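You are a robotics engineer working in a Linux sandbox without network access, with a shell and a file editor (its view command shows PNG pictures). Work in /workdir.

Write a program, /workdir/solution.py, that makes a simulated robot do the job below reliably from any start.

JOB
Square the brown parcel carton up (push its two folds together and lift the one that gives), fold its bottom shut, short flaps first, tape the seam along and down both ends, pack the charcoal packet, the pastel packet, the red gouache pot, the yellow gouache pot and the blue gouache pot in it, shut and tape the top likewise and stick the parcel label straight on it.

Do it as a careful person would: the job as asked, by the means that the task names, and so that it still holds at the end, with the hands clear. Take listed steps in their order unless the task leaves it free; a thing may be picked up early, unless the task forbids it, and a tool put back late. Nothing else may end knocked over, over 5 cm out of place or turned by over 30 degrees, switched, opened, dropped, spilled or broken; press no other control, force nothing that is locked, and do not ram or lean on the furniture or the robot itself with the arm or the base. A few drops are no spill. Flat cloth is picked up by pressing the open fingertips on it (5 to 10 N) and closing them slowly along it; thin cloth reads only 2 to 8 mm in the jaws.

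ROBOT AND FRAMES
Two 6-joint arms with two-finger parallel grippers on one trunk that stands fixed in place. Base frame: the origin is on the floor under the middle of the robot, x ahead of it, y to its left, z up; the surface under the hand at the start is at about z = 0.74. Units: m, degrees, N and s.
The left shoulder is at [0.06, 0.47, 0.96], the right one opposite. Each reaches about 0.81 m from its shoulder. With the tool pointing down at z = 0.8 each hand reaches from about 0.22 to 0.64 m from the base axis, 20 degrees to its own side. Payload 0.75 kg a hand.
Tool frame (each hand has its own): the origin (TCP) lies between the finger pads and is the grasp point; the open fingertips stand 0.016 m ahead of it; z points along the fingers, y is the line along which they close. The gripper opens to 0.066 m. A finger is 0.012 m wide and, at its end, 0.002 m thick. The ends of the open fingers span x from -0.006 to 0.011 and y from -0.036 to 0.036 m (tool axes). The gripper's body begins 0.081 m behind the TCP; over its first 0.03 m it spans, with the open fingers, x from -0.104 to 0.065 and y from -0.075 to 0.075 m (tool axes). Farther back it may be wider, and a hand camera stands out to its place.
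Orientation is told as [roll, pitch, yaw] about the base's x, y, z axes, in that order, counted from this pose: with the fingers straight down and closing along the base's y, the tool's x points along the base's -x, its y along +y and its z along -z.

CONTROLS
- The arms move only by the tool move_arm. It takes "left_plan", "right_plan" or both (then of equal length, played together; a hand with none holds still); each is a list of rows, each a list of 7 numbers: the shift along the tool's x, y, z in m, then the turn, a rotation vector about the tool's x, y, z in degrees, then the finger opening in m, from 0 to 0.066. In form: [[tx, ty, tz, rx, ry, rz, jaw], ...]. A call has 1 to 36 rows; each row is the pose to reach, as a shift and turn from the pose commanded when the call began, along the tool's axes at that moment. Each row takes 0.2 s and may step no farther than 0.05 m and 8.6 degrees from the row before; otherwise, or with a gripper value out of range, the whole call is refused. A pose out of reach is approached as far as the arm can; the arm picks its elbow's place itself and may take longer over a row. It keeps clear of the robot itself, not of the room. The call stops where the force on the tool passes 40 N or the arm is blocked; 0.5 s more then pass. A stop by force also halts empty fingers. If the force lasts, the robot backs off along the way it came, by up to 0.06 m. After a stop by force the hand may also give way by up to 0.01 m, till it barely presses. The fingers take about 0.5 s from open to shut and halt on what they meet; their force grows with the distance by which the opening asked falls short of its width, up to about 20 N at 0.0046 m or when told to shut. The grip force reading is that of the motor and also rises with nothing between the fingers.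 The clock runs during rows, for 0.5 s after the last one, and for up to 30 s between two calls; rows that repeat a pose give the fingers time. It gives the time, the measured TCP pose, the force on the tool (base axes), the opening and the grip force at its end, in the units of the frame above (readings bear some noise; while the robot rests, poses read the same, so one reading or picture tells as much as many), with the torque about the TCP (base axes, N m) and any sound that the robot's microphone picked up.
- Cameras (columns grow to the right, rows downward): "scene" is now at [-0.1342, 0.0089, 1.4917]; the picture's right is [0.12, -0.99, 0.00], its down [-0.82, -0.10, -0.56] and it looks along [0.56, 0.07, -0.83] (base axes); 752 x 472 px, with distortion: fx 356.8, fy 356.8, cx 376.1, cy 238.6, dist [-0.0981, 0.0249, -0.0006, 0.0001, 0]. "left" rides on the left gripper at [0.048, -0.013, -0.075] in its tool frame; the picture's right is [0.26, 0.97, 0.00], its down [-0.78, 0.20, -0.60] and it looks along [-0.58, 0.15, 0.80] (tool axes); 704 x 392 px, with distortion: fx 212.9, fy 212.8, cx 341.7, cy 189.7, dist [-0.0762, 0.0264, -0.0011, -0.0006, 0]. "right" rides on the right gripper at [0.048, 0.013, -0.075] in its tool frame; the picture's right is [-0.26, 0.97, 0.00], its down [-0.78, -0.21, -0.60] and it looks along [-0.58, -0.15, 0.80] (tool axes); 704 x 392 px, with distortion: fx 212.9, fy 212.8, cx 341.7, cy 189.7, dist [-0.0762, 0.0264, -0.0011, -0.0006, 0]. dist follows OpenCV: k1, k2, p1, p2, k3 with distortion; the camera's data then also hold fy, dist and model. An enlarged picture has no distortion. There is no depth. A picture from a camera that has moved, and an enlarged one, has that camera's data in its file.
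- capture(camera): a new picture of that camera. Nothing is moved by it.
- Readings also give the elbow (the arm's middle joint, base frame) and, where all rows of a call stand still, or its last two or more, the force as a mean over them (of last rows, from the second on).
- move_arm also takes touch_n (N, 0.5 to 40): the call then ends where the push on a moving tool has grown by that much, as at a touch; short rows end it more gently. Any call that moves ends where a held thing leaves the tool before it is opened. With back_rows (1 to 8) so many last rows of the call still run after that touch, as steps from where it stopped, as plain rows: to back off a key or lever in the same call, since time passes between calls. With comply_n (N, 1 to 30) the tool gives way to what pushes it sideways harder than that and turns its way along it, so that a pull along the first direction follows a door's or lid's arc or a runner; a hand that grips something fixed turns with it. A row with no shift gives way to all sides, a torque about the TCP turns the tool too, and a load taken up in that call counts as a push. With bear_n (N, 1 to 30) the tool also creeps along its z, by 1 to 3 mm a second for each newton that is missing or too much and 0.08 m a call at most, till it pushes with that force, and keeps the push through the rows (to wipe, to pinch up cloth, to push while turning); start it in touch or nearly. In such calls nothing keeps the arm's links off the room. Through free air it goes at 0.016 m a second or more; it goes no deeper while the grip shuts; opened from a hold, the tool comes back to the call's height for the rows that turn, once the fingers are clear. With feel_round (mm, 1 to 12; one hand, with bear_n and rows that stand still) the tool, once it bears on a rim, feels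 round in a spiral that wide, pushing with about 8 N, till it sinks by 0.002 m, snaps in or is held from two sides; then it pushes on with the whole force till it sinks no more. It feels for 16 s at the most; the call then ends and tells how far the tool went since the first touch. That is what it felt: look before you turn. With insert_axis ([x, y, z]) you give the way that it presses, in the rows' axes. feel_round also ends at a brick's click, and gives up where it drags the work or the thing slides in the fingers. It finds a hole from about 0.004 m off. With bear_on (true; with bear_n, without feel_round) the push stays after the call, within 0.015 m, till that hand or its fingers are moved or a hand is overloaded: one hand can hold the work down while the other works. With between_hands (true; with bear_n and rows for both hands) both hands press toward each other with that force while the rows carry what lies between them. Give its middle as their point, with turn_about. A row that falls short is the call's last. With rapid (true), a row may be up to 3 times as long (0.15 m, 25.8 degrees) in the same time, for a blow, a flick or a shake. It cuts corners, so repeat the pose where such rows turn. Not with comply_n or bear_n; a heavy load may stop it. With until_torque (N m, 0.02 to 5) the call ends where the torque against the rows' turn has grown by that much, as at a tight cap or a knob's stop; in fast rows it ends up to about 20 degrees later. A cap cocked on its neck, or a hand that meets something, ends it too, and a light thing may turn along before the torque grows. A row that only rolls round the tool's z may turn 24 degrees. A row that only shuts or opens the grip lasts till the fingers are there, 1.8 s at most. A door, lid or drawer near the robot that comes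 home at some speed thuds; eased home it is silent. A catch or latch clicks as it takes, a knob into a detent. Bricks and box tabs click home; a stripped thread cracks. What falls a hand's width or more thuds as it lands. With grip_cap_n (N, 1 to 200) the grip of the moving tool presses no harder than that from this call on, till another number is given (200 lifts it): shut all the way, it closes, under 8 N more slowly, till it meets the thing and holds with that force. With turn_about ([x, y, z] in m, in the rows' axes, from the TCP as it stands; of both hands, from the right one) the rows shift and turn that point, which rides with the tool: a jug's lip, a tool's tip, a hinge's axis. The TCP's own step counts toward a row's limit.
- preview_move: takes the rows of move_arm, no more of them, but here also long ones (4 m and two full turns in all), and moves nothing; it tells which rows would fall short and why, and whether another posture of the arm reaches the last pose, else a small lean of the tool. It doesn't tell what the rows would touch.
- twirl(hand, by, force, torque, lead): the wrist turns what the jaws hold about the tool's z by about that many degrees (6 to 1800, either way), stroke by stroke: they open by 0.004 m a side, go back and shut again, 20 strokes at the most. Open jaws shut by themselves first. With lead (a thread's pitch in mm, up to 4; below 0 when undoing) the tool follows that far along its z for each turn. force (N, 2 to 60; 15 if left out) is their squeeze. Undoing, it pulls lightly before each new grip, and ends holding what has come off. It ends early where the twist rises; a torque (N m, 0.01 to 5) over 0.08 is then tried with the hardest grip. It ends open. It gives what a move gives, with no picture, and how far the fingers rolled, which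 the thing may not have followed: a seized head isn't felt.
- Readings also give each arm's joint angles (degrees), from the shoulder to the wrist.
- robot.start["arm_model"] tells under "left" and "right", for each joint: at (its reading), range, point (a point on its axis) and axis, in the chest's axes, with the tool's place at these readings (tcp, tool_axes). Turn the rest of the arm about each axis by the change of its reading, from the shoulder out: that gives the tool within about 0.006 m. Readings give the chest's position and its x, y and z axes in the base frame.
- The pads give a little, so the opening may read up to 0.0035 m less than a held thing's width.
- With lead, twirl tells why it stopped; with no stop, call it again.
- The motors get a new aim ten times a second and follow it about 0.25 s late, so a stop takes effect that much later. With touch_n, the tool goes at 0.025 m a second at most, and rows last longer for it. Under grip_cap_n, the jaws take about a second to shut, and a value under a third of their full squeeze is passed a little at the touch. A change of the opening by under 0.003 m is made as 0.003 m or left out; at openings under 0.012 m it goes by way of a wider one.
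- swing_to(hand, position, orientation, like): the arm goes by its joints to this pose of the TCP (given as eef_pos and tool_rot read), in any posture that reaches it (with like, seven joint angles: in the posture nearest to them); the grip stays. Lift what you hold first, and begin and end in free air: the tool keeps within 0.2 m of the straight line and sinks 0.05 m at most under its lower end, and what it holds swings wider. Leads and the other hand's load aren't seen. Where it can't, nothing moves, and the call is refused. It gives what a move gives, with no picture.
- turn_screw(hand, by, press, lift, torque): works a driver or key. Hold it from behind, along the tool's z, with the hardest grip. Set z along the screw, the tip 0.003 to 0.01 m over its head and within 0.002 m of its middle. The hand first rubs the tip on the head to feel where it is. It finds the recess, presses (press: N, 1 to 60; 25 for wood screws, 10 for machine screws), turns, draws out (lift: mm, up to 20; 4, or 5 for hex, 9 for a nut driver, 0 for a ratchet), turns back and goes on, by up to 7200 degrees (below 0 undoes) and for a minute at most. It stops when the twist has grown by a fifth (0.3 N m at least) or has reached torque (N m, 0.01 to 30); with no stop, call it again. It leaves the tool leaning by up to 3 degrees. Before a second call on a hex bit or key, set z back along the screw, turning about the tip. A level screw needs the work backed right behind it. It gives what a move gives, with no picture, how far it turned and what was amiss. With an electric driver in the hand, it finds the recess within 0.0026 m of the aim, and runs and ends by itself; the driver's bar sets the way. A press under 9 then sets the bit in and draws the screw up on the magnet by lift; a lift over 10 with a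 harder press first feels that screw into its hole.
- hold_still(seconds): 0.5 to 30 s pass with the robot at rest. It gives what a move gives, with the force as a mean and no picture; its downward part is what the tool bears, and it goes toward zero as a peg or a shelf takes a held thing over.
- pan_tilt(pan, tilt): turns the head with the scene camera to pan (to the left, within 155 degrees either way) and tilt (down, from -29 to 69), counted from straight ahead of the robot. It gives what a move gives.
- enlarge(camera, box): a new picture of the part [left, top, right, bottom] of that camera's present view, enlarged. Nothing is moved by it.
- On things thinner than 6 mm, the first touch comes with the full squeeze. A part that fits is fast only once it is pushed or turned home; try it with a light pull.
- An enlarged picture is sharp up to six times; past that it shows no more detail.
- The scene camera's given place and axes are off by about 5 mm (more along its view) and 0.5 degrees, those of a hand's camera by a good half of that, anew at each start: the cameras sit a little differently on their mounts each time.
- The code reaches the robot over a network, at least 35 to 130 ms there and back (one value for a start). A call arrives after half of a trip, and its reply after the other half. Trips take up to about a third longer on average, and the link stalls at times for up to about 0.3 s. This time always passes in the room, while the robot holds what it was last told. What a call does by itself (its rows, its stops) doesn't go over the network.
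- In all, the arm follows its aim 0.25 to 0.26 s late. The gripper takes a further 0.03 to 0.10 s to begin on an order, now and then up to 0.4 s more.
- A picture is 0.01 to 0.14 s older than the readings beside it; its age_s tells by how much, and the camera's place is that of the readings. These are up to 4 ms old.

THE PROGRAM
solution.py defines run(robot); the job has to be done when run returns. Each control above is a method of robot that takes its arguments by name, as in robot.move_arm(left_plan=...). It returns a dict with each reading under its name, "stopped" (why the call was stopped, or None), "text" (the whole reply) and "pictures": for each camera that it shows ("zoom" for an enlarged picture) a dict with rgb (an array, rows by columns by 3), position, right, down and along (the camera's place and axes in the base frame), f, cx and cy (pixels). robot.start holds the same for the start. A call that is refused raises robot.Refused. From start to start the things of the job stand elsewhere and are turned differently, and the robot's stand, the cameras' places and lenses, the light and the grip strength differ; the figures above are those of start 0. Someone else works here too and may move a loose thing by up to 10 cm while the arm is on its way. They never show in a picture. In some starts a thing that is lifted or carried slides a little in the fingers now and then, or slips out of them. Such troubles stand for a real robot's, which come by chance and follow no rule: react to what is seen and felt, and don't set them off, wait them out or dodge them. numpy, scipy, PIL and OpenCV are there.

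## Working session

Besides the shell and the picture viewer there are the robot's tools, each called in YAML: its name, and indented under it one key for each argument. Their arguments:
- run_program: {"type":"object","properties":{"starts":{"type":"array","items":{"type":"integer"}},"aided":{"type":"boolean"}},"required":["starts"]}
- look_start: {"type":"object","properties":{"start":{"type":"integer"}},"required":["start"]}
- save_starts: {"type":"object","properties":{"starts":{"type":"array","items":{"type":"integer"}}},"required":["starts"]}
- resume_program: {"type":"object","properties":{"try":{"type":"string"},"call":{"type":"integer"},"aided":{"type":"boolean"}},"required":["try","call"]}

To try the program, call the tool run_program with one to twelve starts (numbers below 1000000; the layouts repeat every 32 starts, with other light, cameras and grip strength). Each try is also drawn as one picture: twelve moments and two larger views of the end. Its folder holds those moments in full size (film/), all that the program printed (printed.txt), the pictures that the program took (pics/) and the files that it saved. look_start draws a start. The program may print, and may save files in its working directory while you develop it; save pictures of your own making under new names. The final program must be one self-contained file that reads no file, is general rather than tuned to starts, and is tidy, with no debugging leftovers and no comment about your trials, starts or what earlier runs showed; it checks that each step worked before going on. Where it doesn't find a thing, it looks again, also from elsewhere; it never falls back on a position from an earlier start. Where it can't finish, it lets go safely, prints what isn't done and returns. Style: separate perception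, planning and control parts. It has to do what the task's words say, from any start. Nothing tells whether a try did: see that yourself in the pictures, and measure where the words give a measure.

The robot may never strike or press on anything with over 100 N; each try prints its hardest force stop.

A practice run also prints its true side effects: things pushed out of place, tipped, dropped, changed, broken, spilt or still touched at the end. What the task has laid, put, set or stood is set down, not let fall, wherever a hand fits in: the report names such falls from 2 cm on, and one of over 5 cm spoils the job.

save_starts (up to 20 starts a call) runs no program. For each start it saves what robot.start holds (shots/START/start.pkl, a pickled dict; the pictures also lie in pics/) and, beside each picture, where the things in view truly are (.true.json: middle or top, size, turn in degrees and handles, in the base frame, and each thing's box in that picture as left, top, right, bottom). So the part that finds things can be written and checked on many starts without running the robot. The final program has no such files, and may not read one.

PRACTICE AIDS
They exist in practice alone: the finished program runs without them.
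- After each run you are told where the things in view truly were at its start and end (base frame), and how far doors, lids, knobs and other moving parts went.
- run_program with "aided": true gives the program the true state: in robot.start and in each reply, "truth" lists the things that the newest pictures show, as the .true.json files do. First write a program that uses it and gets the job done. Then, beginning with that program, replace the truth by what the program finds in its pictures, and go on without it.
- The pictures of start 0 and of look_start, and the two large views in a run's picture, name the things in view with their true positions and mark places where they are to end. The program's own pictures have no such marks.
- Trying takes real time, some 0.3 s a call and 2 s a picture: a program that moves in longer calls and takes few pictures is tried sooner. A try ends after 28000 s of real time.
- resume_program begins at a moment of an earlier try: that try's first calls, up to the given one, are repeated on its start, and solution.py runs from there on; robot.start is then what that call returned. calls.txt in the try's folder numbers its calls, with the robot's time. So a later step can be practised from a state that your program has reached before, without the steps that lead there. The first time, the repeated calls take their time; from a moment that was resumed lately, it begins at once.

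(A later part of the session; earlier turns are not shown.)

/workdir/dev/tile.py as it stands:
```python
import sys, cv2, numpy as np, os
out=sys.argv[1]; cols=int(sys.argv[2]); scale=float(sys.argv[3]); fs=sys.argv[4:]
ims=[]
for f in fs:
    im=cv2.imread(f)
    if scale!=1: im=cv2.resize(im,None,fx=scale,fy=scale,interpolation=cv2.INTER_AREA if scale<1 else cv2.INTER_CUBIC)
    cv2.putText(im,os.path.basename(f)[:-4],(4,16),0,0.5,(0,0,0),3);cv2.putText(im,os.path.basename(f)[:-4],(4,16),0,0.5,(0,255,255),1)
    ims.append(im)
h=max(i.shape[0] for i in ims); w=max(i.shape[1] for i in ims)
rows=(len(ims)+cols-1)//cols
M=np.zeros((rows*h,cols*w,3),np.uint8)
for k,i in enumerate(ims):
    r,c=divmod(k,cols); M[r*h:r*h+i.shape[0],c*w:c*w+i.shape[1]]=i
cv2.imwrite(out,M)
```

View /workdir/dev/a.png

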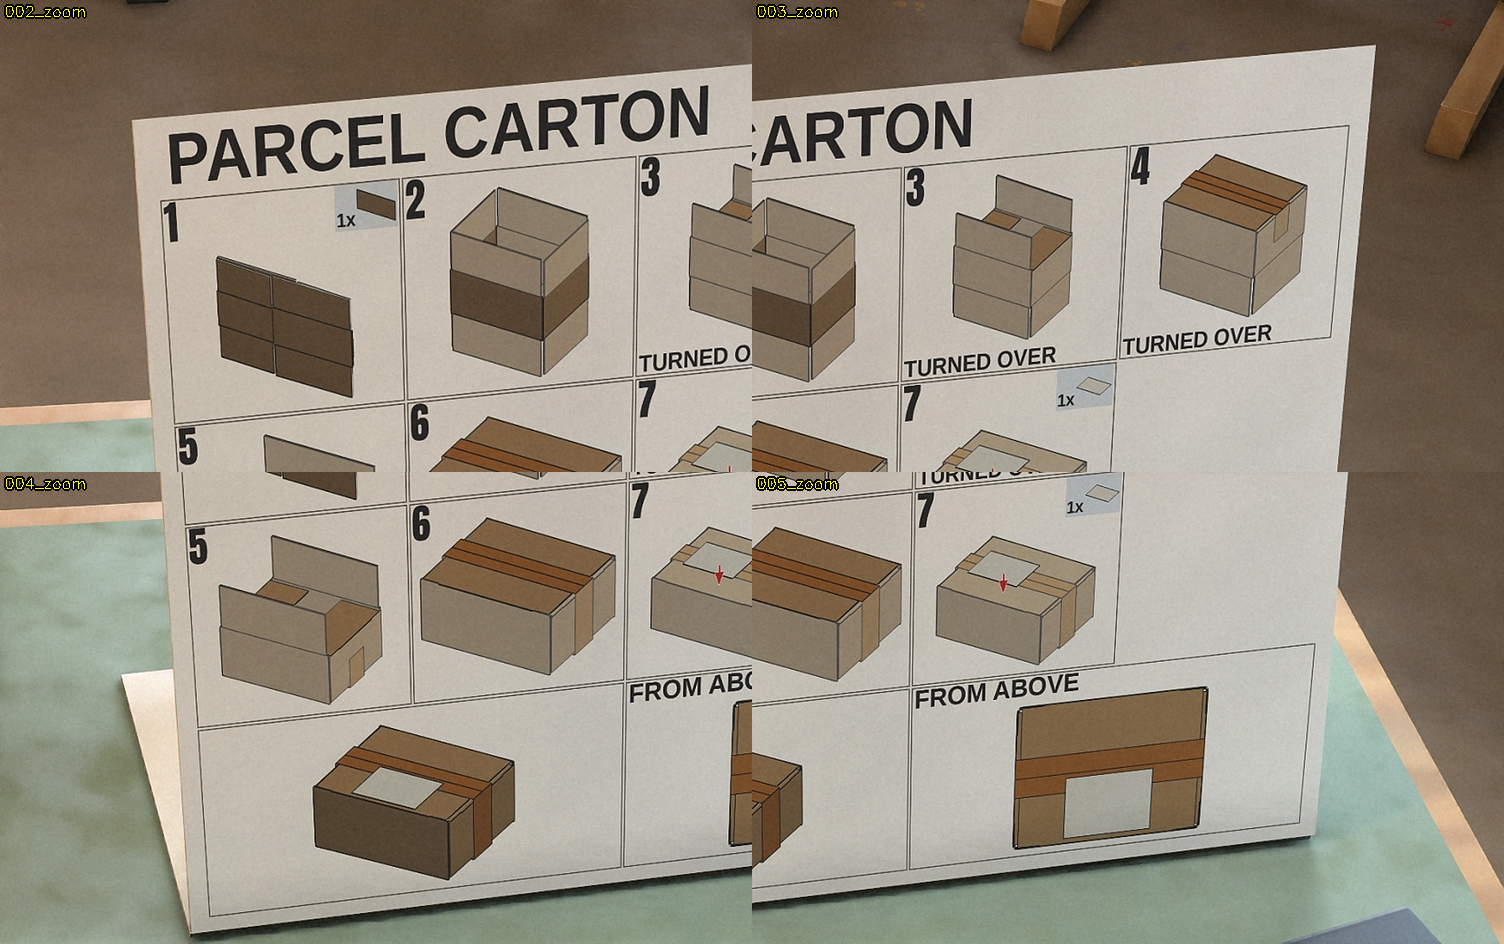

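View /workdir/dev/b.png

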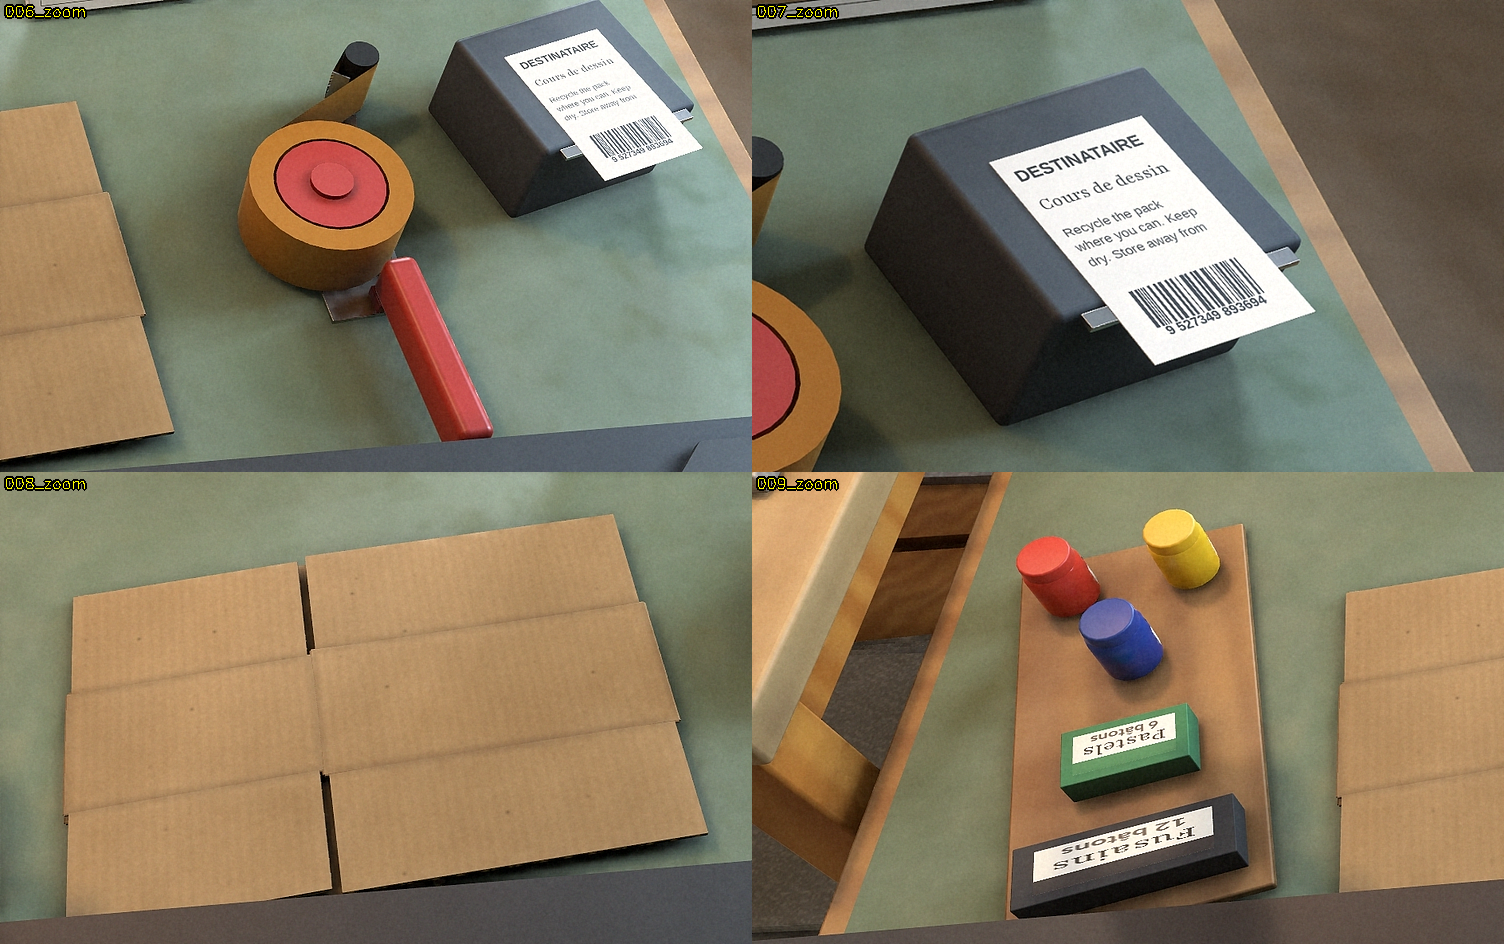

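```bash
cd /workdir
cat > dev/lib0.py <<'E'
import numpy as np, pickle, os, time
from scipy.spatial.transform import Rotation as Rot
def unit(v):
    v=np.asarray(v,float); return v/np.linalg.norm(v)
def rot(axis,deg): return Rot.from_rotvec(unit(axis)*np.radians(deg)).as_matrix()
X,Y,Z=np.eye(3)
DOWN=np.diag([-1.,1.,-1.])
def pose(p,R=np.eye(3)):
    T=np.eye(4); T[:3,:3]=R; T[:3,3]=p; return T
def inv(T): return pose(-T[:3,:3].T@T[:3,3],T[:3,:3].T)
def rpy2R(r): return Rot.from_euler('xyz',r,degrees=True).as_matrix()@DOWN
def R2rpy(R): return Rot.from_matrix(R@DOWN).as_euler('xyz',degrees=True)
def rv(R): return np.degrees(Rot.from_matrix(R).as_rotvec())
def axes(z,y=None,x=None):
    z=unit(z)
    if y is not None:
        y=unit(np.asarray(y,float)-z*np.dot(y,z)); x=np.cross(y,z)
    else:
        x=unit(np.asarray(x,float)-z*np.dot(x,z)); y=np.cross(z,x)
    return np.column_stack([x,y,z])
def blend(A,B,s):
    return pose(A[:3,3]*(1-s)+B[:3,3]*s, A[:3,:3]@Rot.from_rotvec(s*Rot.from_matrix(A[:3,:3].T@B[:3,:3]).as_rotvec()).as_matrix())
SH={'left':np.array([.06,.47,.96]),'right':np.array([.06,-.47,.96])}
SG={'left':-1,'right':1}
LO=np.array([-175,-104,2,-175,-105,-175.]); HI=np.array([175,70,178,175,126,175.])
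FWD=np.column_stack([-Z,Y,X])
def fk(side,q,full=False):
    s=SG[side]
    R1=rot(Z,s*q[0]); R2=R1@rot(Y,q[1]); e=SH[side]+R2@[.06,0,.3]
    R3=R2@rot(Y,q[2]-90); w=e+R3@[.3,0,0]; R4=R3@rot(X,s*q[3]); R5=R4@rot(Y,q[4]); R6=R5@rot(X,s*q[5])
    T=pose(w+R6@[.2,0,0],R6@FWD)
    if full: return T,[SH[side],SH[side],e,e,w,w],[s*Z,R1@Y,R1@Y,s*R3@X,R4@Y,s*R5@X]
    return T
def ik_all(side,T):
    s=SG[side]; w=T[:3,3]-.2*T[:3,2]-SH[side]
    a=np.degrees(np.arctan2(w[1],w[0])); r=np.hypot(w[0],w[1]); d=np.hypot(r,w[2]); L=np.hypot(.06,.3)
    c=(L*L+d*d-.09)/(2*L*d)
    if abs(c)>1: return []
    up=np.degrees(np.arctan2(w[2],r)+np.arccos(c)); q2=np.degrees(np.arctan2(.3,.06))-up
    e=L*np.array([np.cos(np.radians(up)),np.sin(np.radians(up))])
    dn=-np.degrees(np.arctan2(w[2]-e[1],r-e[0])); q3=dn-q2+90
    M=(rot(Z,a)@rot(Y,dn)).T@T[:3,:3]@FWD.T
    u,v,t=Rot.from_matrix(M).as_euler('XYX',degrees=True)
    wr=lambda x:(x+180)%360-180
    return [np.array([s*a,q2,q3,s*u,v,s*t]),np.array([s*a,q2,q3,s*wr(u+180),-v,s*wr(t+180)])]
def ik(side,T,like):
    c=[q for q in ik_all(side,T) if (q>=LO).all() and (q<=HI).all()]
    return min(c,key=lambda q:np.abs(q-like).sum()) if c else None
np.set_printoptions(precision=4,suppress=True,linewidth=170)
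class Bot:
    def __init__(s,robot):
        s.r=robot; s.last=robot.start; s.n=0; s.log=[]
        s.cmd={h:s.meas(h) for h in SH}; s.jaw={h:min(.066,s.last[h+'_grip_width']) for h in SH}
    def meas(s,h): return pose(s.last[h+'_eef_pos'],rpy2R(s.last[h+'_tool_rot']))
    def q(s,h): return np.delete(np.array(s.last[h+'_joint angles']),2)
    def call(s,name,**kw):
        t=time.time(); r=getattr(s.r,name)(**kw); s.n+=1
        if 'left_eef_pos' in r: s.last=r
        s.log.append((name,kw,{k:v for k,v in r.items() if k!='pictures'},{h:s.cmd[h].copy() for h in SH},time.time()-t))
        return r
    def save(s):
        pickle.dump(s.log,open('log.pkl','wb'))
        pickle.dump(dict(cmd=s.cmd,jaw=s.jaw,n=s.n,mem=getattr(s,'mem',None)),open('state.pkl','wb'))
    def load(s,run):
        d=pickle.load(open('/workdir/runs/%s/state.pkl'%run,'rb')); s.cmd=d['cmd']; s.jaw=d['jaw']; s.mem=d['mem']
    def show(s,tag,hs=('left','right')):
        for h in hs:
            M=s.meas(h); C=s.cmd[h]; L=s.last
            print(f"[{s.n}] t={L['t']} {tag} {h[0]} p={M[:3,3]} e={np.round((M[:3,3]-C[:3,3])*1e3,1)} er={np.round(rv(M[:3,:3]@C[:3,:3].T),1)} F={L[h+'_wrist_force']} w={L[h+'_grip_width']} g={L[h+'_grip_force']} q={s.q(h).round(0)}", L['stopped'] or '')
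    def swing(s,h,T,like=None):
        q=ik(h,T,s.q(h) if like is None else like)
        r=s.call('swing_to',hand=h,position=T[:3,3].tolist(),orientation=R2rpy(T[:3,:3]).tolist(),like=np.insert(q,2,0).tolist())
        s.cmd[h]=T.copy(); return r
    def go(s,left=None,right=None,step=.025,turn=6,jaw=None,hold=0,**kw):
        """waypoint lists (equal length) of commanded poses"""
        W={h:([v] if isinstance(v,np.ndarray) else list(v)) for h,v in (('left',left),('right',right)) if v is not None}
        for h,j in (jaw or {}).items():
            s.jaw[h]=j
            if h not in W: W[h]=[s.cmd[h]]*(max([len(v) for v in W.values()] or [1]))
        P={h:[] for h in W}; cur={h:s.cmd[h] for h in W}
        for k in range(len(next(iter(W.values())))):
            n=1
            for h in W:
                D=inv(cur[h])@W[h][k]
                n=max(n,int(np.ceil(np.linalg.norm(D[:3,3])/step-1e-6)),int(np.ceil(np.linalg.norm(rv(D[:3,:3]))/turn-1e-6)))
            for h in W:
                P[h]+=[blend(cur[h],W[h][k],(i+1)/n) for i in range(n)]; cur[h]=W[h][k]
        for h in W: P[h]+=[P[h][-1]]*hold
        N=len(next(iter(P.values()))); parts=int(np.ceil(N/36)); sz=int(np.ceil(N/parts))
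        for a in range(0,N,sz):
            args={}
            for h in W:
                I=inv(s.cmd[h]); rows=[]
                for T in P[h][a:a+sz]:
                    D=I@T; rows.append([*map(float,D[:3,3]),*map(float,rv(D[:3,:3])),float(s.jaw[h])])
                args[h+'_plan']=rows
            r=s.call('move_arm',**args,**kw)
            for h in W: s.cmd[h]=P[h][a:a+sz][-1]
            if r['stopped']:
                print('STOP',r['stopped'])
                for h in W: s.cmd[h]=s.meas(h)
                break
        return r
    def grip(s,h,w,**kw): return s.go(jaw={h:w},hold=3,**kw)
    def cap(s,c): return s.call('capture',camera=c)
    def zoom(s,c,b): return s.call('enlarge',camera=c,box=[int(v) for v in b])
    def truth(s,r=None): return {t['name'].replace('brown parcel ',''):t for t in (r or s.last).get('truth',[])}
def shift(T,d): 
    T=T.copy(); T[:3,3]+=d; return T
def project(c,P):
    P=np.atleast_2d(P)-c['position']; z=P@c['along']; x=P@c['right']/z; y=P@c['down']/z
    if 'dist' in c:
        k1,k2,p1,p2,k3=c['dist']; r=x*x+y*y; g=1+k1*r+k2*r*r+k3*r**3
        x,y=x*g+2*p1*x*y+p2*(r+2*x*x),y*g+p1*(r+2*y*y)+2*p2*x*y
    return np.column_stack([c['f']*x+c['cx'],c.get('fy',c['f'])*y+c['cy']])
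def rays(c,uv):
    import cv2
    uv=np.atleast_2d(np.asarray(uv,float)); K=np.array([[c['f'],0,c['cx']],[0,c.get('fy',c['f']),c['cy']],[0,0,1]])
    n=cv2.undistortPointsIter(uv.reshape(-1,1,2),K,np.asarray(c.get('dist',np.zeros(5)),float),None,None,(3,40,1e-8)).reshape(-1,2)
    return n[:,:1]*c['right']+n[:,1:]*c['down']+c['along']
def onz(c,uv,z):
    d=rays(c,uv); return c['position']+d*((z-c['position'][2])/d[:,2:])
def loadcam(path):
    import json,cv2
    c={k:(np.array(v) if isinstance(v,list) else v) for k,v in json.load(open(path+'.json')).items()}
    c['rgb']=cv2.imread(path+'.png')[:,:,::-1].copy(); return c
E
cd dev; python3 -c "
from lib0 import *
import pickle
for s in range(16):
    d=pickle.load(open(f'../shots/{s}/start.pkl','rb'))
    for h in SH:
        q=np.delete(np.array(d['arm_model'][h]['at']),2); T=fk(h,q); M=pose(d[h+'_eef_pos'],rpy2R(d[h+'_tool_rot']))
        if s<3: print(h,(T[:3,3]-M[:3,3])*1e3,rv(T[:3,:3]@M[:3,:3].T),ik(h,M,q)-q)
    print(s,d['left_eef_pos'],d['right_eef_pos'],d['head pan, tilt'],d['pictures']['scene']['position'],d['pictures']['scene']['f'],d['pictures']['left']['f'],d['pictures']['scene']['rgb'].shape, d['chest position'])
c=loadcam('../runs/003_start3/pics/008_zoom'); 
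for z in (.80,.833,.85): print(onz(c,[[0,446],[751,388]],z))
"

```

```text
left [ 0.1891  0.086  -0.1385] [ 0.0124  0.0076 -0.0441] [ 0.0096 -0.0446  0.0151  0.0129  0.0217  0.0517]
right [ 0.0429  0.5654 -0.5828] [-0.0344  0.029   0.0442] [-0.0254 -0.2409  0.3348 -0.006  -0.1385  0.0183]
0 [0.3364, 0.4635, 1.0203] [0.3535, -0.0039, 0.9593] [6.9, 55.8] [-0.1342  0.0089  1.4917] 356.8 212.9 (472, 752, 3) [0.0002, 0.0001, 0.9598]
left [0.2064 0.0553 0.0352] [-0.0233  0.0501  0.0147] [ 0.0306 -0.0691  0.0915 -0.031  -0.068   0.0146]
right [ 0.015   0.419  -0.7039] [-0.0036  0.0068  0.0965] [-0.0209 -0.1275  0.1018 -0.0026  0.0191  0.0753]
1 [0.4219, 0.4107, 1.0711] [0.3534, -0.0034, 0.9588] [-3.6, 48.0] [-0.126  -0.0051  1.5021] 361.1 212.9 (472, 752, 3) [0.0001, -0.0001, 0.96]
left [ 0.2841 -0.1261  0.051 ] [-0.0103  0.0026  0.0114] [ 0.0129 -0.0563  0.063  -0.0103 -0.004   0.0015]
right [-0.0129  0.2471 -0.5349] [0.0497 0.0542 0.0548] [ 0.011  -0.0399 -0.0281 -0.0719  0.0814  0.0573]
2 [0.3062, 0.3332, 1.0659] [0.3536, -0.0005, 0.9587] [1.2, 44.5] [-0.1229  0.0018  1.5072] 355.9 212.9 (472, 752, 3) [-0.0, 0.0001, 0.9598]
3 [0.4094, 0.4276, 1.0659] [0.396, -0.4703, 1.0365] [-5.5, 53.6] [-0.1317 -0.0073  1.4946] 367.1 212.9 (472, 752, 3) [0.0002, -0.0, 0.9599]
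4 [0.3113, 0.3788, 1.0472] [0.3953, -0.4697, 1.0363] [4.8, 56.0] [-0.1342  0.0061  1.4914] 390.8 212.9 (472, 752, 3) [-0.0001, 0.0, 0.9601]
5 [0.307, 0.4483, 1.0818] [0.2883, 0.0226, 0.9588] [1.1, 48.9] [-0.1267  0.0016  1.5009] 421.4 212.9 (472, 752, 3) [0.0001, 0.0, 0.9601]
6 [0.4256, 0.4109, 1.0583] [0.3535, -0.0096, 0.9586] [-15.2, 53.4] [-0.1339 -0.0199  1.4948] 324.6 212.9 (472, 752, 3) [-0.0, -0.0, 0.96]
7 [0.3653, 0.4553, 1.0393] [0.2847, 0.0505, 0.9581] [-8.9, 43.2] [-0.1227 -0.0131  1.5092] 342.1 212.9 (472, 752, 3) [0.0, 0.0002, 0.9599]
8 [0.323, 0.4311, 1.0823] [0.2887, 0.0189, 0.9588] [0.8, 43.5] [-0.1219  0.0013  1.5087] 353.6 212.9 (472, 752, 3) [0.0, -0.0003, 0.9598]
9 [0.3905, 0.3848, 1.0436] [0.3537, 0.0007, 0.9595] [-1.0, 48.8] [-0.1266 -0.0013  1.501 ] 424.6 212.9 (472, 752, 3) [0.0001, -0.0, 0.96]
10 [0.3609, 0.4492, 1.0139] [0.2872, 0.0317, 0.9591] [2.8, 52.3] [-0.13    0.0037  1.4963] 329.8 212.9 (472, 752, 3) [0.0001, -0.0001, 0.9601]
11 [0.2986, 0.4052, 1.0505] [0.2881, 0.025, 0.9592] [-10.8, 49.0] [-0.1282 -0.015   1.5008] 375.1 212.9 (472, 752, 3) [-0.0001, 0.0, 0.96]
12 [0.323, 0.3959, 1.0086] [0.3536, -0.0011, 0.9586] [12.0, 46.5] [-0.1263  0.0172  1.5043] 318.7 212.9 (472, 752, 3) [0.0001, -0.0001, 0.96]
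13 [0.4013, 0.3408, 1.0723] [0.3537, 0.0, 0.9588] [5.6, 44.7] [-0.1234  0.0081  1.5069] 377.2 212.9 (472, 752, 3) [-0.0001, 0.0001, 0.96]
14 [0.3838, 0.4637, 1.0798] [0.2887, 0.0167, 0.9588] [7.7, 51.9] [-0.1304  0.0104  1.4967] 328.1 212.9 (472, 752, 3) [-0.0001, 0.0, 0.9599]
15 [0.363, 0.3444, 1.0126] [0.3534, 0.0121, 0.9586] [4.4, 54.4] [-0.1324  0.0058  1.4935] 366.5 212.9 (472, 752, 3) [-0.0, 0.0, 0.9599]
[[ 0.2037  0.2502  0.8   ]
 [ 0.1984 -0.1816  0.8   ]]
[[ 0.1878  0.238   0.833 ]
 [ 0.1827 -0.1734  0.833 ]]
[[ 0.1796  0.2317  0.85  ]
 [ 0.1746 -0.1691  0.85  ]]
```

```bash
cd /workdir; cat > solution.py <<'E'
import sys; sys.path.insert(0,'/workdir/dev')
from lib0 import *
def zoom_at(b,cam,P,half):
    c=b.cap(cam)['pictures'][cam]; u,v=project(c,P)[0]; H,W=c['rgb'].shape[:2]
    u=np.clip(u,half*1.7,W-half*1.7); v=np.clip(v,half,H-half)
    return b.zoom(cam,[u-half*1.7,v-half,u+half*1.7,v+half])
def run(robot):
    b=Bot(robot); t0=time.time()
    try:
        b.show('start')
        roller=np.array([.49,-.30,.77])
        b.swing('right',pose([.55,-.30,.90],DOWN)); b.show('swing',['right'])
        b.go(right=pose([.50,-.30,.92],rot(Y,30)@DOWN)); b.show('a',['right'])
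        zoom_at(b,'right',roller,70)
        b.go(right=pose([.38,-.30,.95],rot(Y,30)@DOWN)); b.show('b',['right'])
        zoom_at(b,'right',[.37,-.31,.77],130)
        b.go(right=pose([.47,-.20,.86],rot(Z,-90)@rot(Y,-10)@DOWN)); b.show('c',['right'])
        zoom_at(b,'right',roller,80)
        b.go(right=pose([.36,-.36,.90],rot(Z,60)@rot(Y,-10)@DOWN)); b.show('d',['right'])
        zoom_at(b,'right',[.4,-.3,.77],120)
        b.go(right=pose([.33,-.45,.86],rot(Y,-10)@DOWN)); b.show('e',['right'])
        zoom_at(b,'right',[.39,-.48,.80],90)
        b.go(right=pose([.33,-.25,.92],rot(Z,150)@DOWN)); b.show('f',['right'])
        b.cap('right')
        b.go(right=pose([.33,-.25,.92],rot(Z,90)@rot(Y,-20)@DOWN)); b.show('g',['right'])
        b.cap('right')
        b.swing('left',pose([.34,.27,.85],rot(Z,-90)@rot(Y,-30)@DOWN)); b.show('h',['left'])
        zoom_at(b,'left',[.34,.25,.75],90)
        b.cap('scene')
    finally:
        b.save(); print('real',time.time()-t0, [ (l[0],round(l[4],1)) for l in b.log])
E
```

```text
(no output)
```

run_program:
  starts: [3]
  aided: true

```text
start 3: the program ran to its end; ended at 29 s after 24 calls; force stops 0; side effects: none; picture: runs/004_start3/film.png
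truly, at the start (base frame, m): brown parcel carton middle [0.348, 0.133, 0.742], turned -85.0 degrees; charcoal packet middle [0.249, 0.374, 0.76], turned 102.0 degrees; brown parcel carton inside top [0.303, 0.129, 0.828], turned -85.0 degrees; pastel packet middle [0.332, 0.392, 0.759], turned 102.0 degrees; red gouache pot middle [0.484, 0.471, 0.774], turned 102.0 degrees; yellow gouache pot middle [0.503, 0.383, 0.774], turned 102.0 degrees; blue gouache pot middle [0.42, 0.411, 0.774], turned 102.0 degrees; parcel label middle [0.424, -0.48, 0.815], turned -74.0 degrees; label feeder middle [0.449, -0.473, 0.777], turned -74.0 degrees; red tape gun middle [0.353, -0.305, 0.769], turned 6.0 degrees; parcel goods board middle [0.371, 0.4, 0.744], turned 102.0 degrees; brown parcel carton left top flap middle [0.434, 0.176, 0.749], turned to 0.0 degrees (shut 90.0, open 0.0); carton leaflet middle [0.718, -0.321, 0.873], turned -86.0 degrees; small canvas middle [0.63, 0.72, 0.869], turned -3.0 degrees; brown parcel carton left wall middle [0.345, 0.168, 0.749], turned to 2.0 degrees (shut 90.0, open 0.0); brown parcel carton front top flap middle [0.441, 0.141, 0.742], turned to 0.0 degrees (shut 90.0, open 0.0)
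truly, at the end (base frame, m): brown parcel carton middle [0.348, 0.133, 0.742], turned -85.0 degrees; charcoal packet middle [0.249, 0.374, 0.76], turned 102.0 degrees; brown parcel carton inside top [0.303, 0.129, 0.828], turned -85.0 degrees; pastel packet middle [0.332, 0.392, 0.759], turned 102.0 degrees; red gouache pot middle [0.484, 0.471, 0.774], turned 102.0 degrees; yellow gouache pot middle [0.503, 0.383, 0.774], turned 102.0 degrees; blue gouache pot middle [0.42, 0.411, 0.774], turned 102.0 degrees; parcel label middle [0.424, -0.48, 0.815], turned -74.0 degrees; brown parcel carton left wall middle [0.345, 0.168, 0.749], turned to 2.0 degrees (shut 90.0, open 0.0); red tape gun middle [0.353, -0.305, 0.769], turned 6.0 degrees; brown parcel carton left bottom flap middle [0.255, 0.16, 0.749], turned to 0.0 degrees (shut 90.0, open 0.0); brown parcel carton left top flap middle [0.434, 0.176, 0.749], turned to 0.0 degrees (shut 90.0, open 0.0); parcel goods board middle [0.371, 0.4, 0.744], turned 102.0 degrees; brown parcel carton front bottom flap middle [0.254, 0.125, 0.742], turned to 0.0 degrees (shut 90.0, open 0.0); brown parcel carton front top flap middle [0.441, 0.141, 0.742], turned to 0.0 degrees (shut 90.0, open 0.0); brown parcel carton right bottom flap middle [0.276, -0.079, 0.745], turned to -0.0 degrees (shut 90.0, open 0.0)
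truly, parts that move: brown parcel carton left top flap turns from 90 (shut) to 0 (open) degrees: 0 at the start, 0 to 0 on the way, 0 at the end; brown parcel carton left wall turns from 90 (shut) to 0 (open) degrees: 2 at the start, 2 to 2 on the way, 2 at the end; brown parcel carton front top flap turns from 90 (shut) to 0 (open) degrees: 0 at the start, 0 to 0 on the way, 0 at the end; brown parcel carton right top flap turns from 90 (shut) to 0 (open) degrees: -0 at the start, -0 to -0 on the way, -0 at the end; brown parcel carton back top flap turns from 90 (shut) to 0 (open) degrees: 0 at the start, 0 to 0 on the way, 0 at the end; brown parcel carton right wall turns from 90 (shut) to 0 (open) degrees: 2 at the start, 2 to 2 on the way, 2 at the end; brown parcel carton back wall turns from 90 (shut) to 0 (open) degrees: 178 at the start, 178 to 178 on the way, 178 at the end; brown parcel carton right bottom flap turns from 90 (shut) to 0 (open) degrees: -0 at the start, -0 to -0 on the way, -0 at the end
[0] t=0.0 start l p=[0.4094 0.4276 1.0659] e=[0. 0. 0.] er=[0. 0. 0.] F=[0.6, -1.4, 0.7] w=0.0661 g=0.0 q=[ 7. -1. 90. -0. 92.  7.] 
[0] t=0.0 start r p=[ 0.396  -0.4703  1.0365] e=[0. 0. 0.] er=[0. 0. 0.] F=[0.5, 0.8, 0.2] w=0.0661 g=0.2 q=[ 0. -4. 99. -0. 85. -0.] 
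[1] t=1.6 swing r p=[ 0.5451 -0.303   0.8932] e=[-4.9 -3.  -6.8] er=[-0.4  1.4  0. ] F=[-13.9, -5.4, -0.3] w=0.0661 g=0.0 q=[19. 37. 67.  0. 78. 19.] 
[2] t=3.1 a r p=[ 0.4988 -0.3006  0.914 ] e=[-1.2 -0.6 -6. ] er=[-0.4  0.3  0.2] F=[-21.1, -6.6, -2.9] w=0.0661 g=0.1 q=[ 18.  50.  45.   9. 115.  19.] 
[5] t=4.8 b r p=[ 0.3813 -0.3016  0.9366] e=[  1.3  -1.6 -13.4] er=[-1.  2.  0.] F=[12.3, 4.6, -0.1] w=0.0661 g=0.1 q=[ 22.  24.  86.  11. 100.  21.] 
[8] t=8.9 c r p=[ 0.4667 -0.2032  0.8535] e=[-3.3 -3.2 -6.5] er=[-0.2  0.9 -0.1] F=[-11.3, -9.6, -0.5] w=0.0661 g=0.1 q=[ 36.  38.  74.  -8.  75. 129.] 
[11] t=14.5 d r p=[ 0.3591 -0.3588  0.8908] e=[-0.9  1.2 -9.2] er=[-0.7  1.3 -0.2] F=[10.2, 3.8, -3.1] w=0.0661 g=0.0 q=[ 16.  -1. 126.   9.  49. -49.] 
[14] t=17.2 e r p=[ 0.3277 -0.4495  0.8532] e=[-2.3  0.5 -6.8] er=[-0.2  1.4  0.4] F=[9.8, 1.4, -2.0] w=0.0661 g=0.1 q=[  5.  -6. 141.  -2.  36.   6.] 
[17] t=23.3 f r p=[ 0.3276 -0.2535  0.9153] e=[-2.4 -3.5 -4.7] er=[-0.4  0.6 -0.4] F=[-6.1, -6.7, -2.4] w=0.0661 g=0.0 q=[  39.    4.  114.    0.   63. -111.] 
[19] t=26.2 g r p=[ 0.3283 -0.25    0.91  ] e=[ -1.7   0.  -10. ] er=[-1.2  1.3  0.7] F=[8.3, 4.8, -0.5] w=0.0661 g=0.0 q=[ 30.   0. 122.  22.  52. -74.] 
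[21] t=28.4 h l p=[0.341  0.2706 0.8507] e=[1.  0.6 0.7] er=[-0.1  0.1  0.1] F=[3.5, 0.9, 5.4] w=0.0661 g=0.0 q=[  20.    8.  131.   46.   41. -106.] 
real 35.24420690536499 [('swing_to', 1.4), ('move_arm', 1.3), ('capture', 1.1), ('enlarge', 0.6), ('move_arm', 1.1), ('capture', 0.9), ('enlarge', 0.6), ('move_arm', 3.2), ('capture', 1.6), ('enlarge', 0.7), ('move_arm', 4.4), ('capture', 1.5), ('enlarge', 0.8), ('move_arm', 1.9), ('capture', 0.9), ('enlarge', 0.8), ('move_arm', 4.3), ('capture', 1.3), ('move_arm', 2.1), ('capture', 0.7), ('swing_to', 1.6), ('capture', 1.1), ('enlarge', 0.5), ('capture', 0.8)]
```

```bash
cd /workdir; P=runs/004_start3/pics; ls $P | grep png | tr '\n' ' '; python3 dev/tile.py dev/a.png 2 1 $P/*_zoom.png; python3 dev/tile.py dev/b.png 2 1 $P/01[12]_right.png $P/013_left.png $P/015_scene.png
```

```text
000_left.png 000_right.png 000_scene.png 003_right.png 004_zoom.png 006_right.png 007_zoom.png 010_right.png 011_zoom.png 014_right.png 015_zoom.png 017_right.png 018_zoom.png 021_right.png 023_right.png 026_left.png 027_zoom.png 028_scene.png [ WARN:0@0.008] global loadsave.cpp:275 findDecoder imread_('runs/004_start3/pics/01[12]_right.png'): can't open/read file: check file path/integrity
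[ WARN:0@0.009] global loadsave.cpp:275 findDecoder imread_('runs/004_start3/pics/013_left.png'): can't open/read file: check file path/integrity
[ WARN:0@0.009] global loadsave.cpp:275 findDecoder imread_('runs/004_start3/pics/015_scene.png'): can't open/read file: check file path/integrity
Traceback (most recent call last):
  File "/workdir/dev/tile.py", line 9, in <module>
    h=max(i.shape[0] for i in ims); w=max(i.shape[1] for i in ims)
  File "/workdir/dev/tile.py", line 9, in <genexpr>
    h=max(i.shape[0] for i in ims); w=max(i.shape[1] for i in ims)
          ^^^^^^^
AttributeError: 'NoneType' object has no attribute 'shape'
```

View /workdir/dev/a.png

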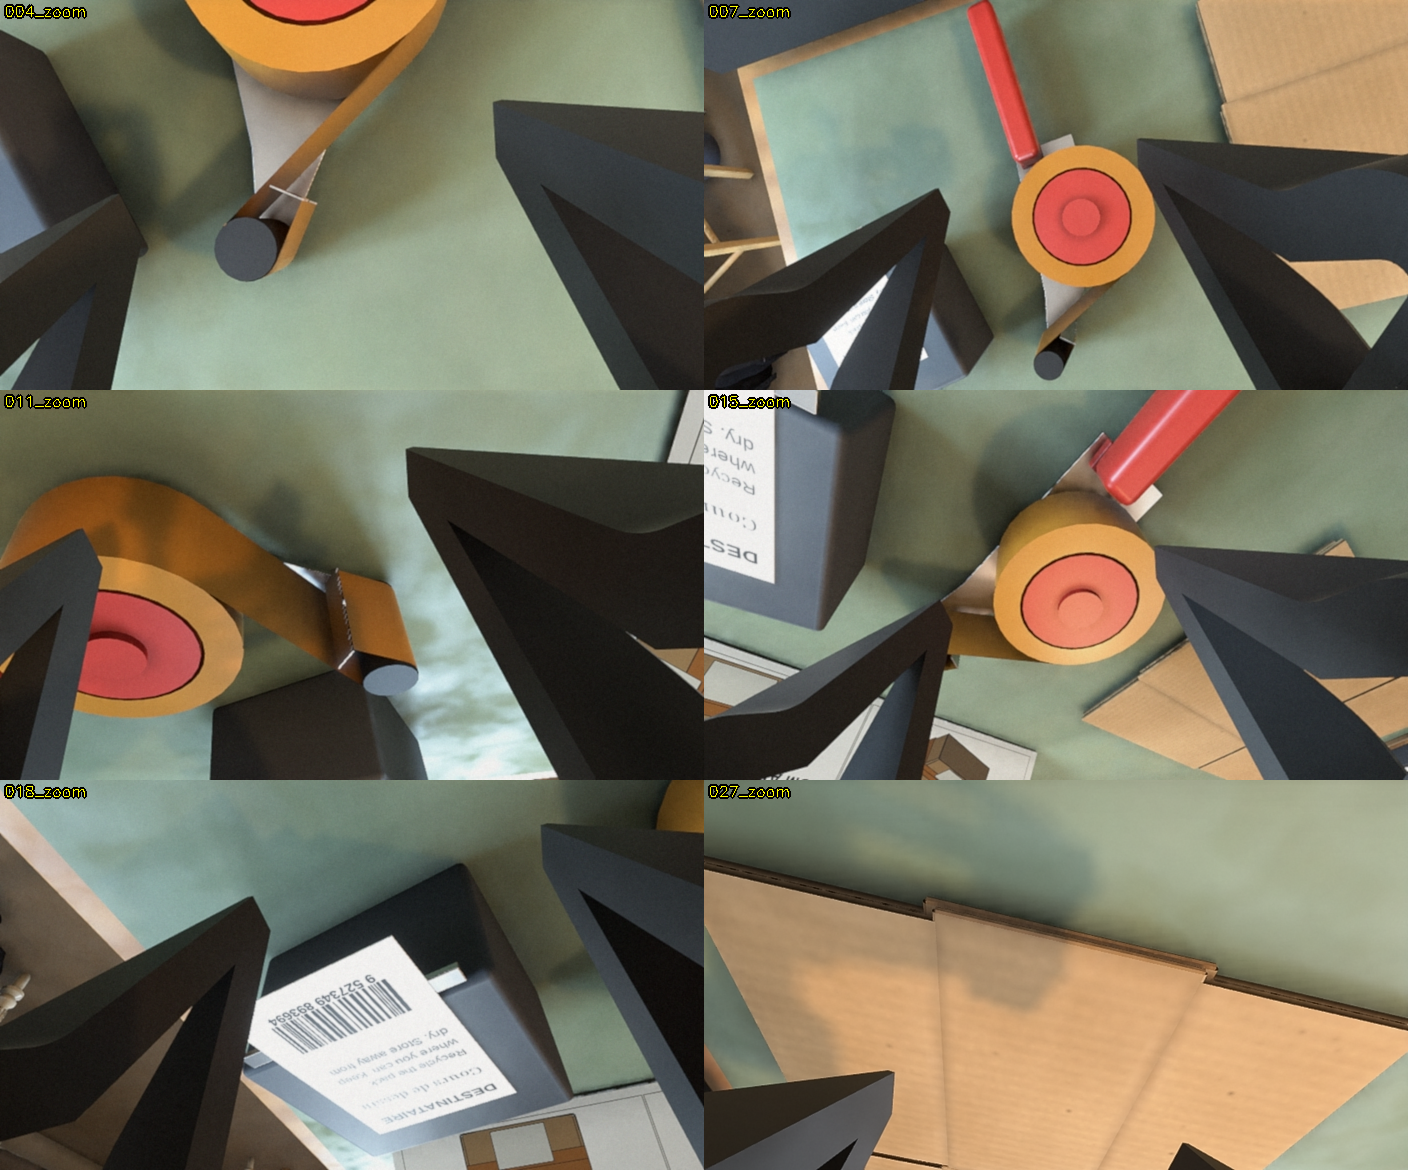

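```bash
cd /workdir/dev; cat > ortho.py <<'E'
from lib0 import *
import cv2
def ortho(c,origin,ex,ey,xr,yr,res):
    xs=np.arange(xr[0],xr[1],res); ys=np.arange(yr[1],yr[0],-res)
    gx,gy=np.meshgrid(xs,ys); P=origin+gx.reshape(-1,1)*ex+gy.reshape(-1,1)*ey
    uv=project(c,P).astype(np.float32).reshape(len(ys),len(xs),2)
    im=cv2.remap(np.ascontiguousarray(c['rgb'][:,:,::-1]),uv[...,0],uv[...,1],cv2.INTER_CUBIC)
    return im
def grid(im,xr,yr,res,st=.02):
    for x in np.arange(np.ceil(xr[0]/st)*st,xr[1],st):
        u=int(round((x-xr[0])/res)); im[::4,min(u,im.shape[1]-1)]=(255,255,255); cv2.putText(im,'%d'%round(x*1e3),(u+2,12),0,.4,(0,255,255),1)
    for y in np.arange(np.ceil(yr[0]/st)*st,yr[1],st):
        v=int(round((yr[1]-y)/res)); im[min(v,im.shape[0]-1),::4]=(255,255,255); cv2.putText(im,'%d'%round(y*1e3),(2,v-2),0,.4,(0,255,255),1)
    return im
E
python3 -c "
from ortho import *
R=rot(Z,6); xr=(-.18,.18); yr=(-.08,.08); res=.0003
a=grid(ortho(loadcam('../runs/003_start3/pics/006_zoom'),np.array([.353,-.305,.794]),R@X,R@Y,xr,yr,res),xr,yr,res)
b=grid(ortho(loadcam('../runs/004_start3/pics/007_zoom'),np.array([.353,-.305,.794]),R@X,R@Y,xr,yr,res),xr,yr,res)
cv2.imwrite('a.png',np.vstack([a,b]))
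xr=(.06,.18); yr=(-.05,.07); res=.0002
a=grid(ortho(loadcam('../runs/004_start3/pics/004_zoom'),np.array([.353,-.305,.794]),R@X,R@Y,xr,yr,res),xr,yr,res,.01)
cv2.imwrite('b.png',a)
"; cd ..;  P=runs/004_start3/pics; python3 dev/tile.py dev/c.png 2 1 $P/021_right.png $P/023_right.png $P/026_left.png $P/028_scene.png
```

```text
(no output)
```

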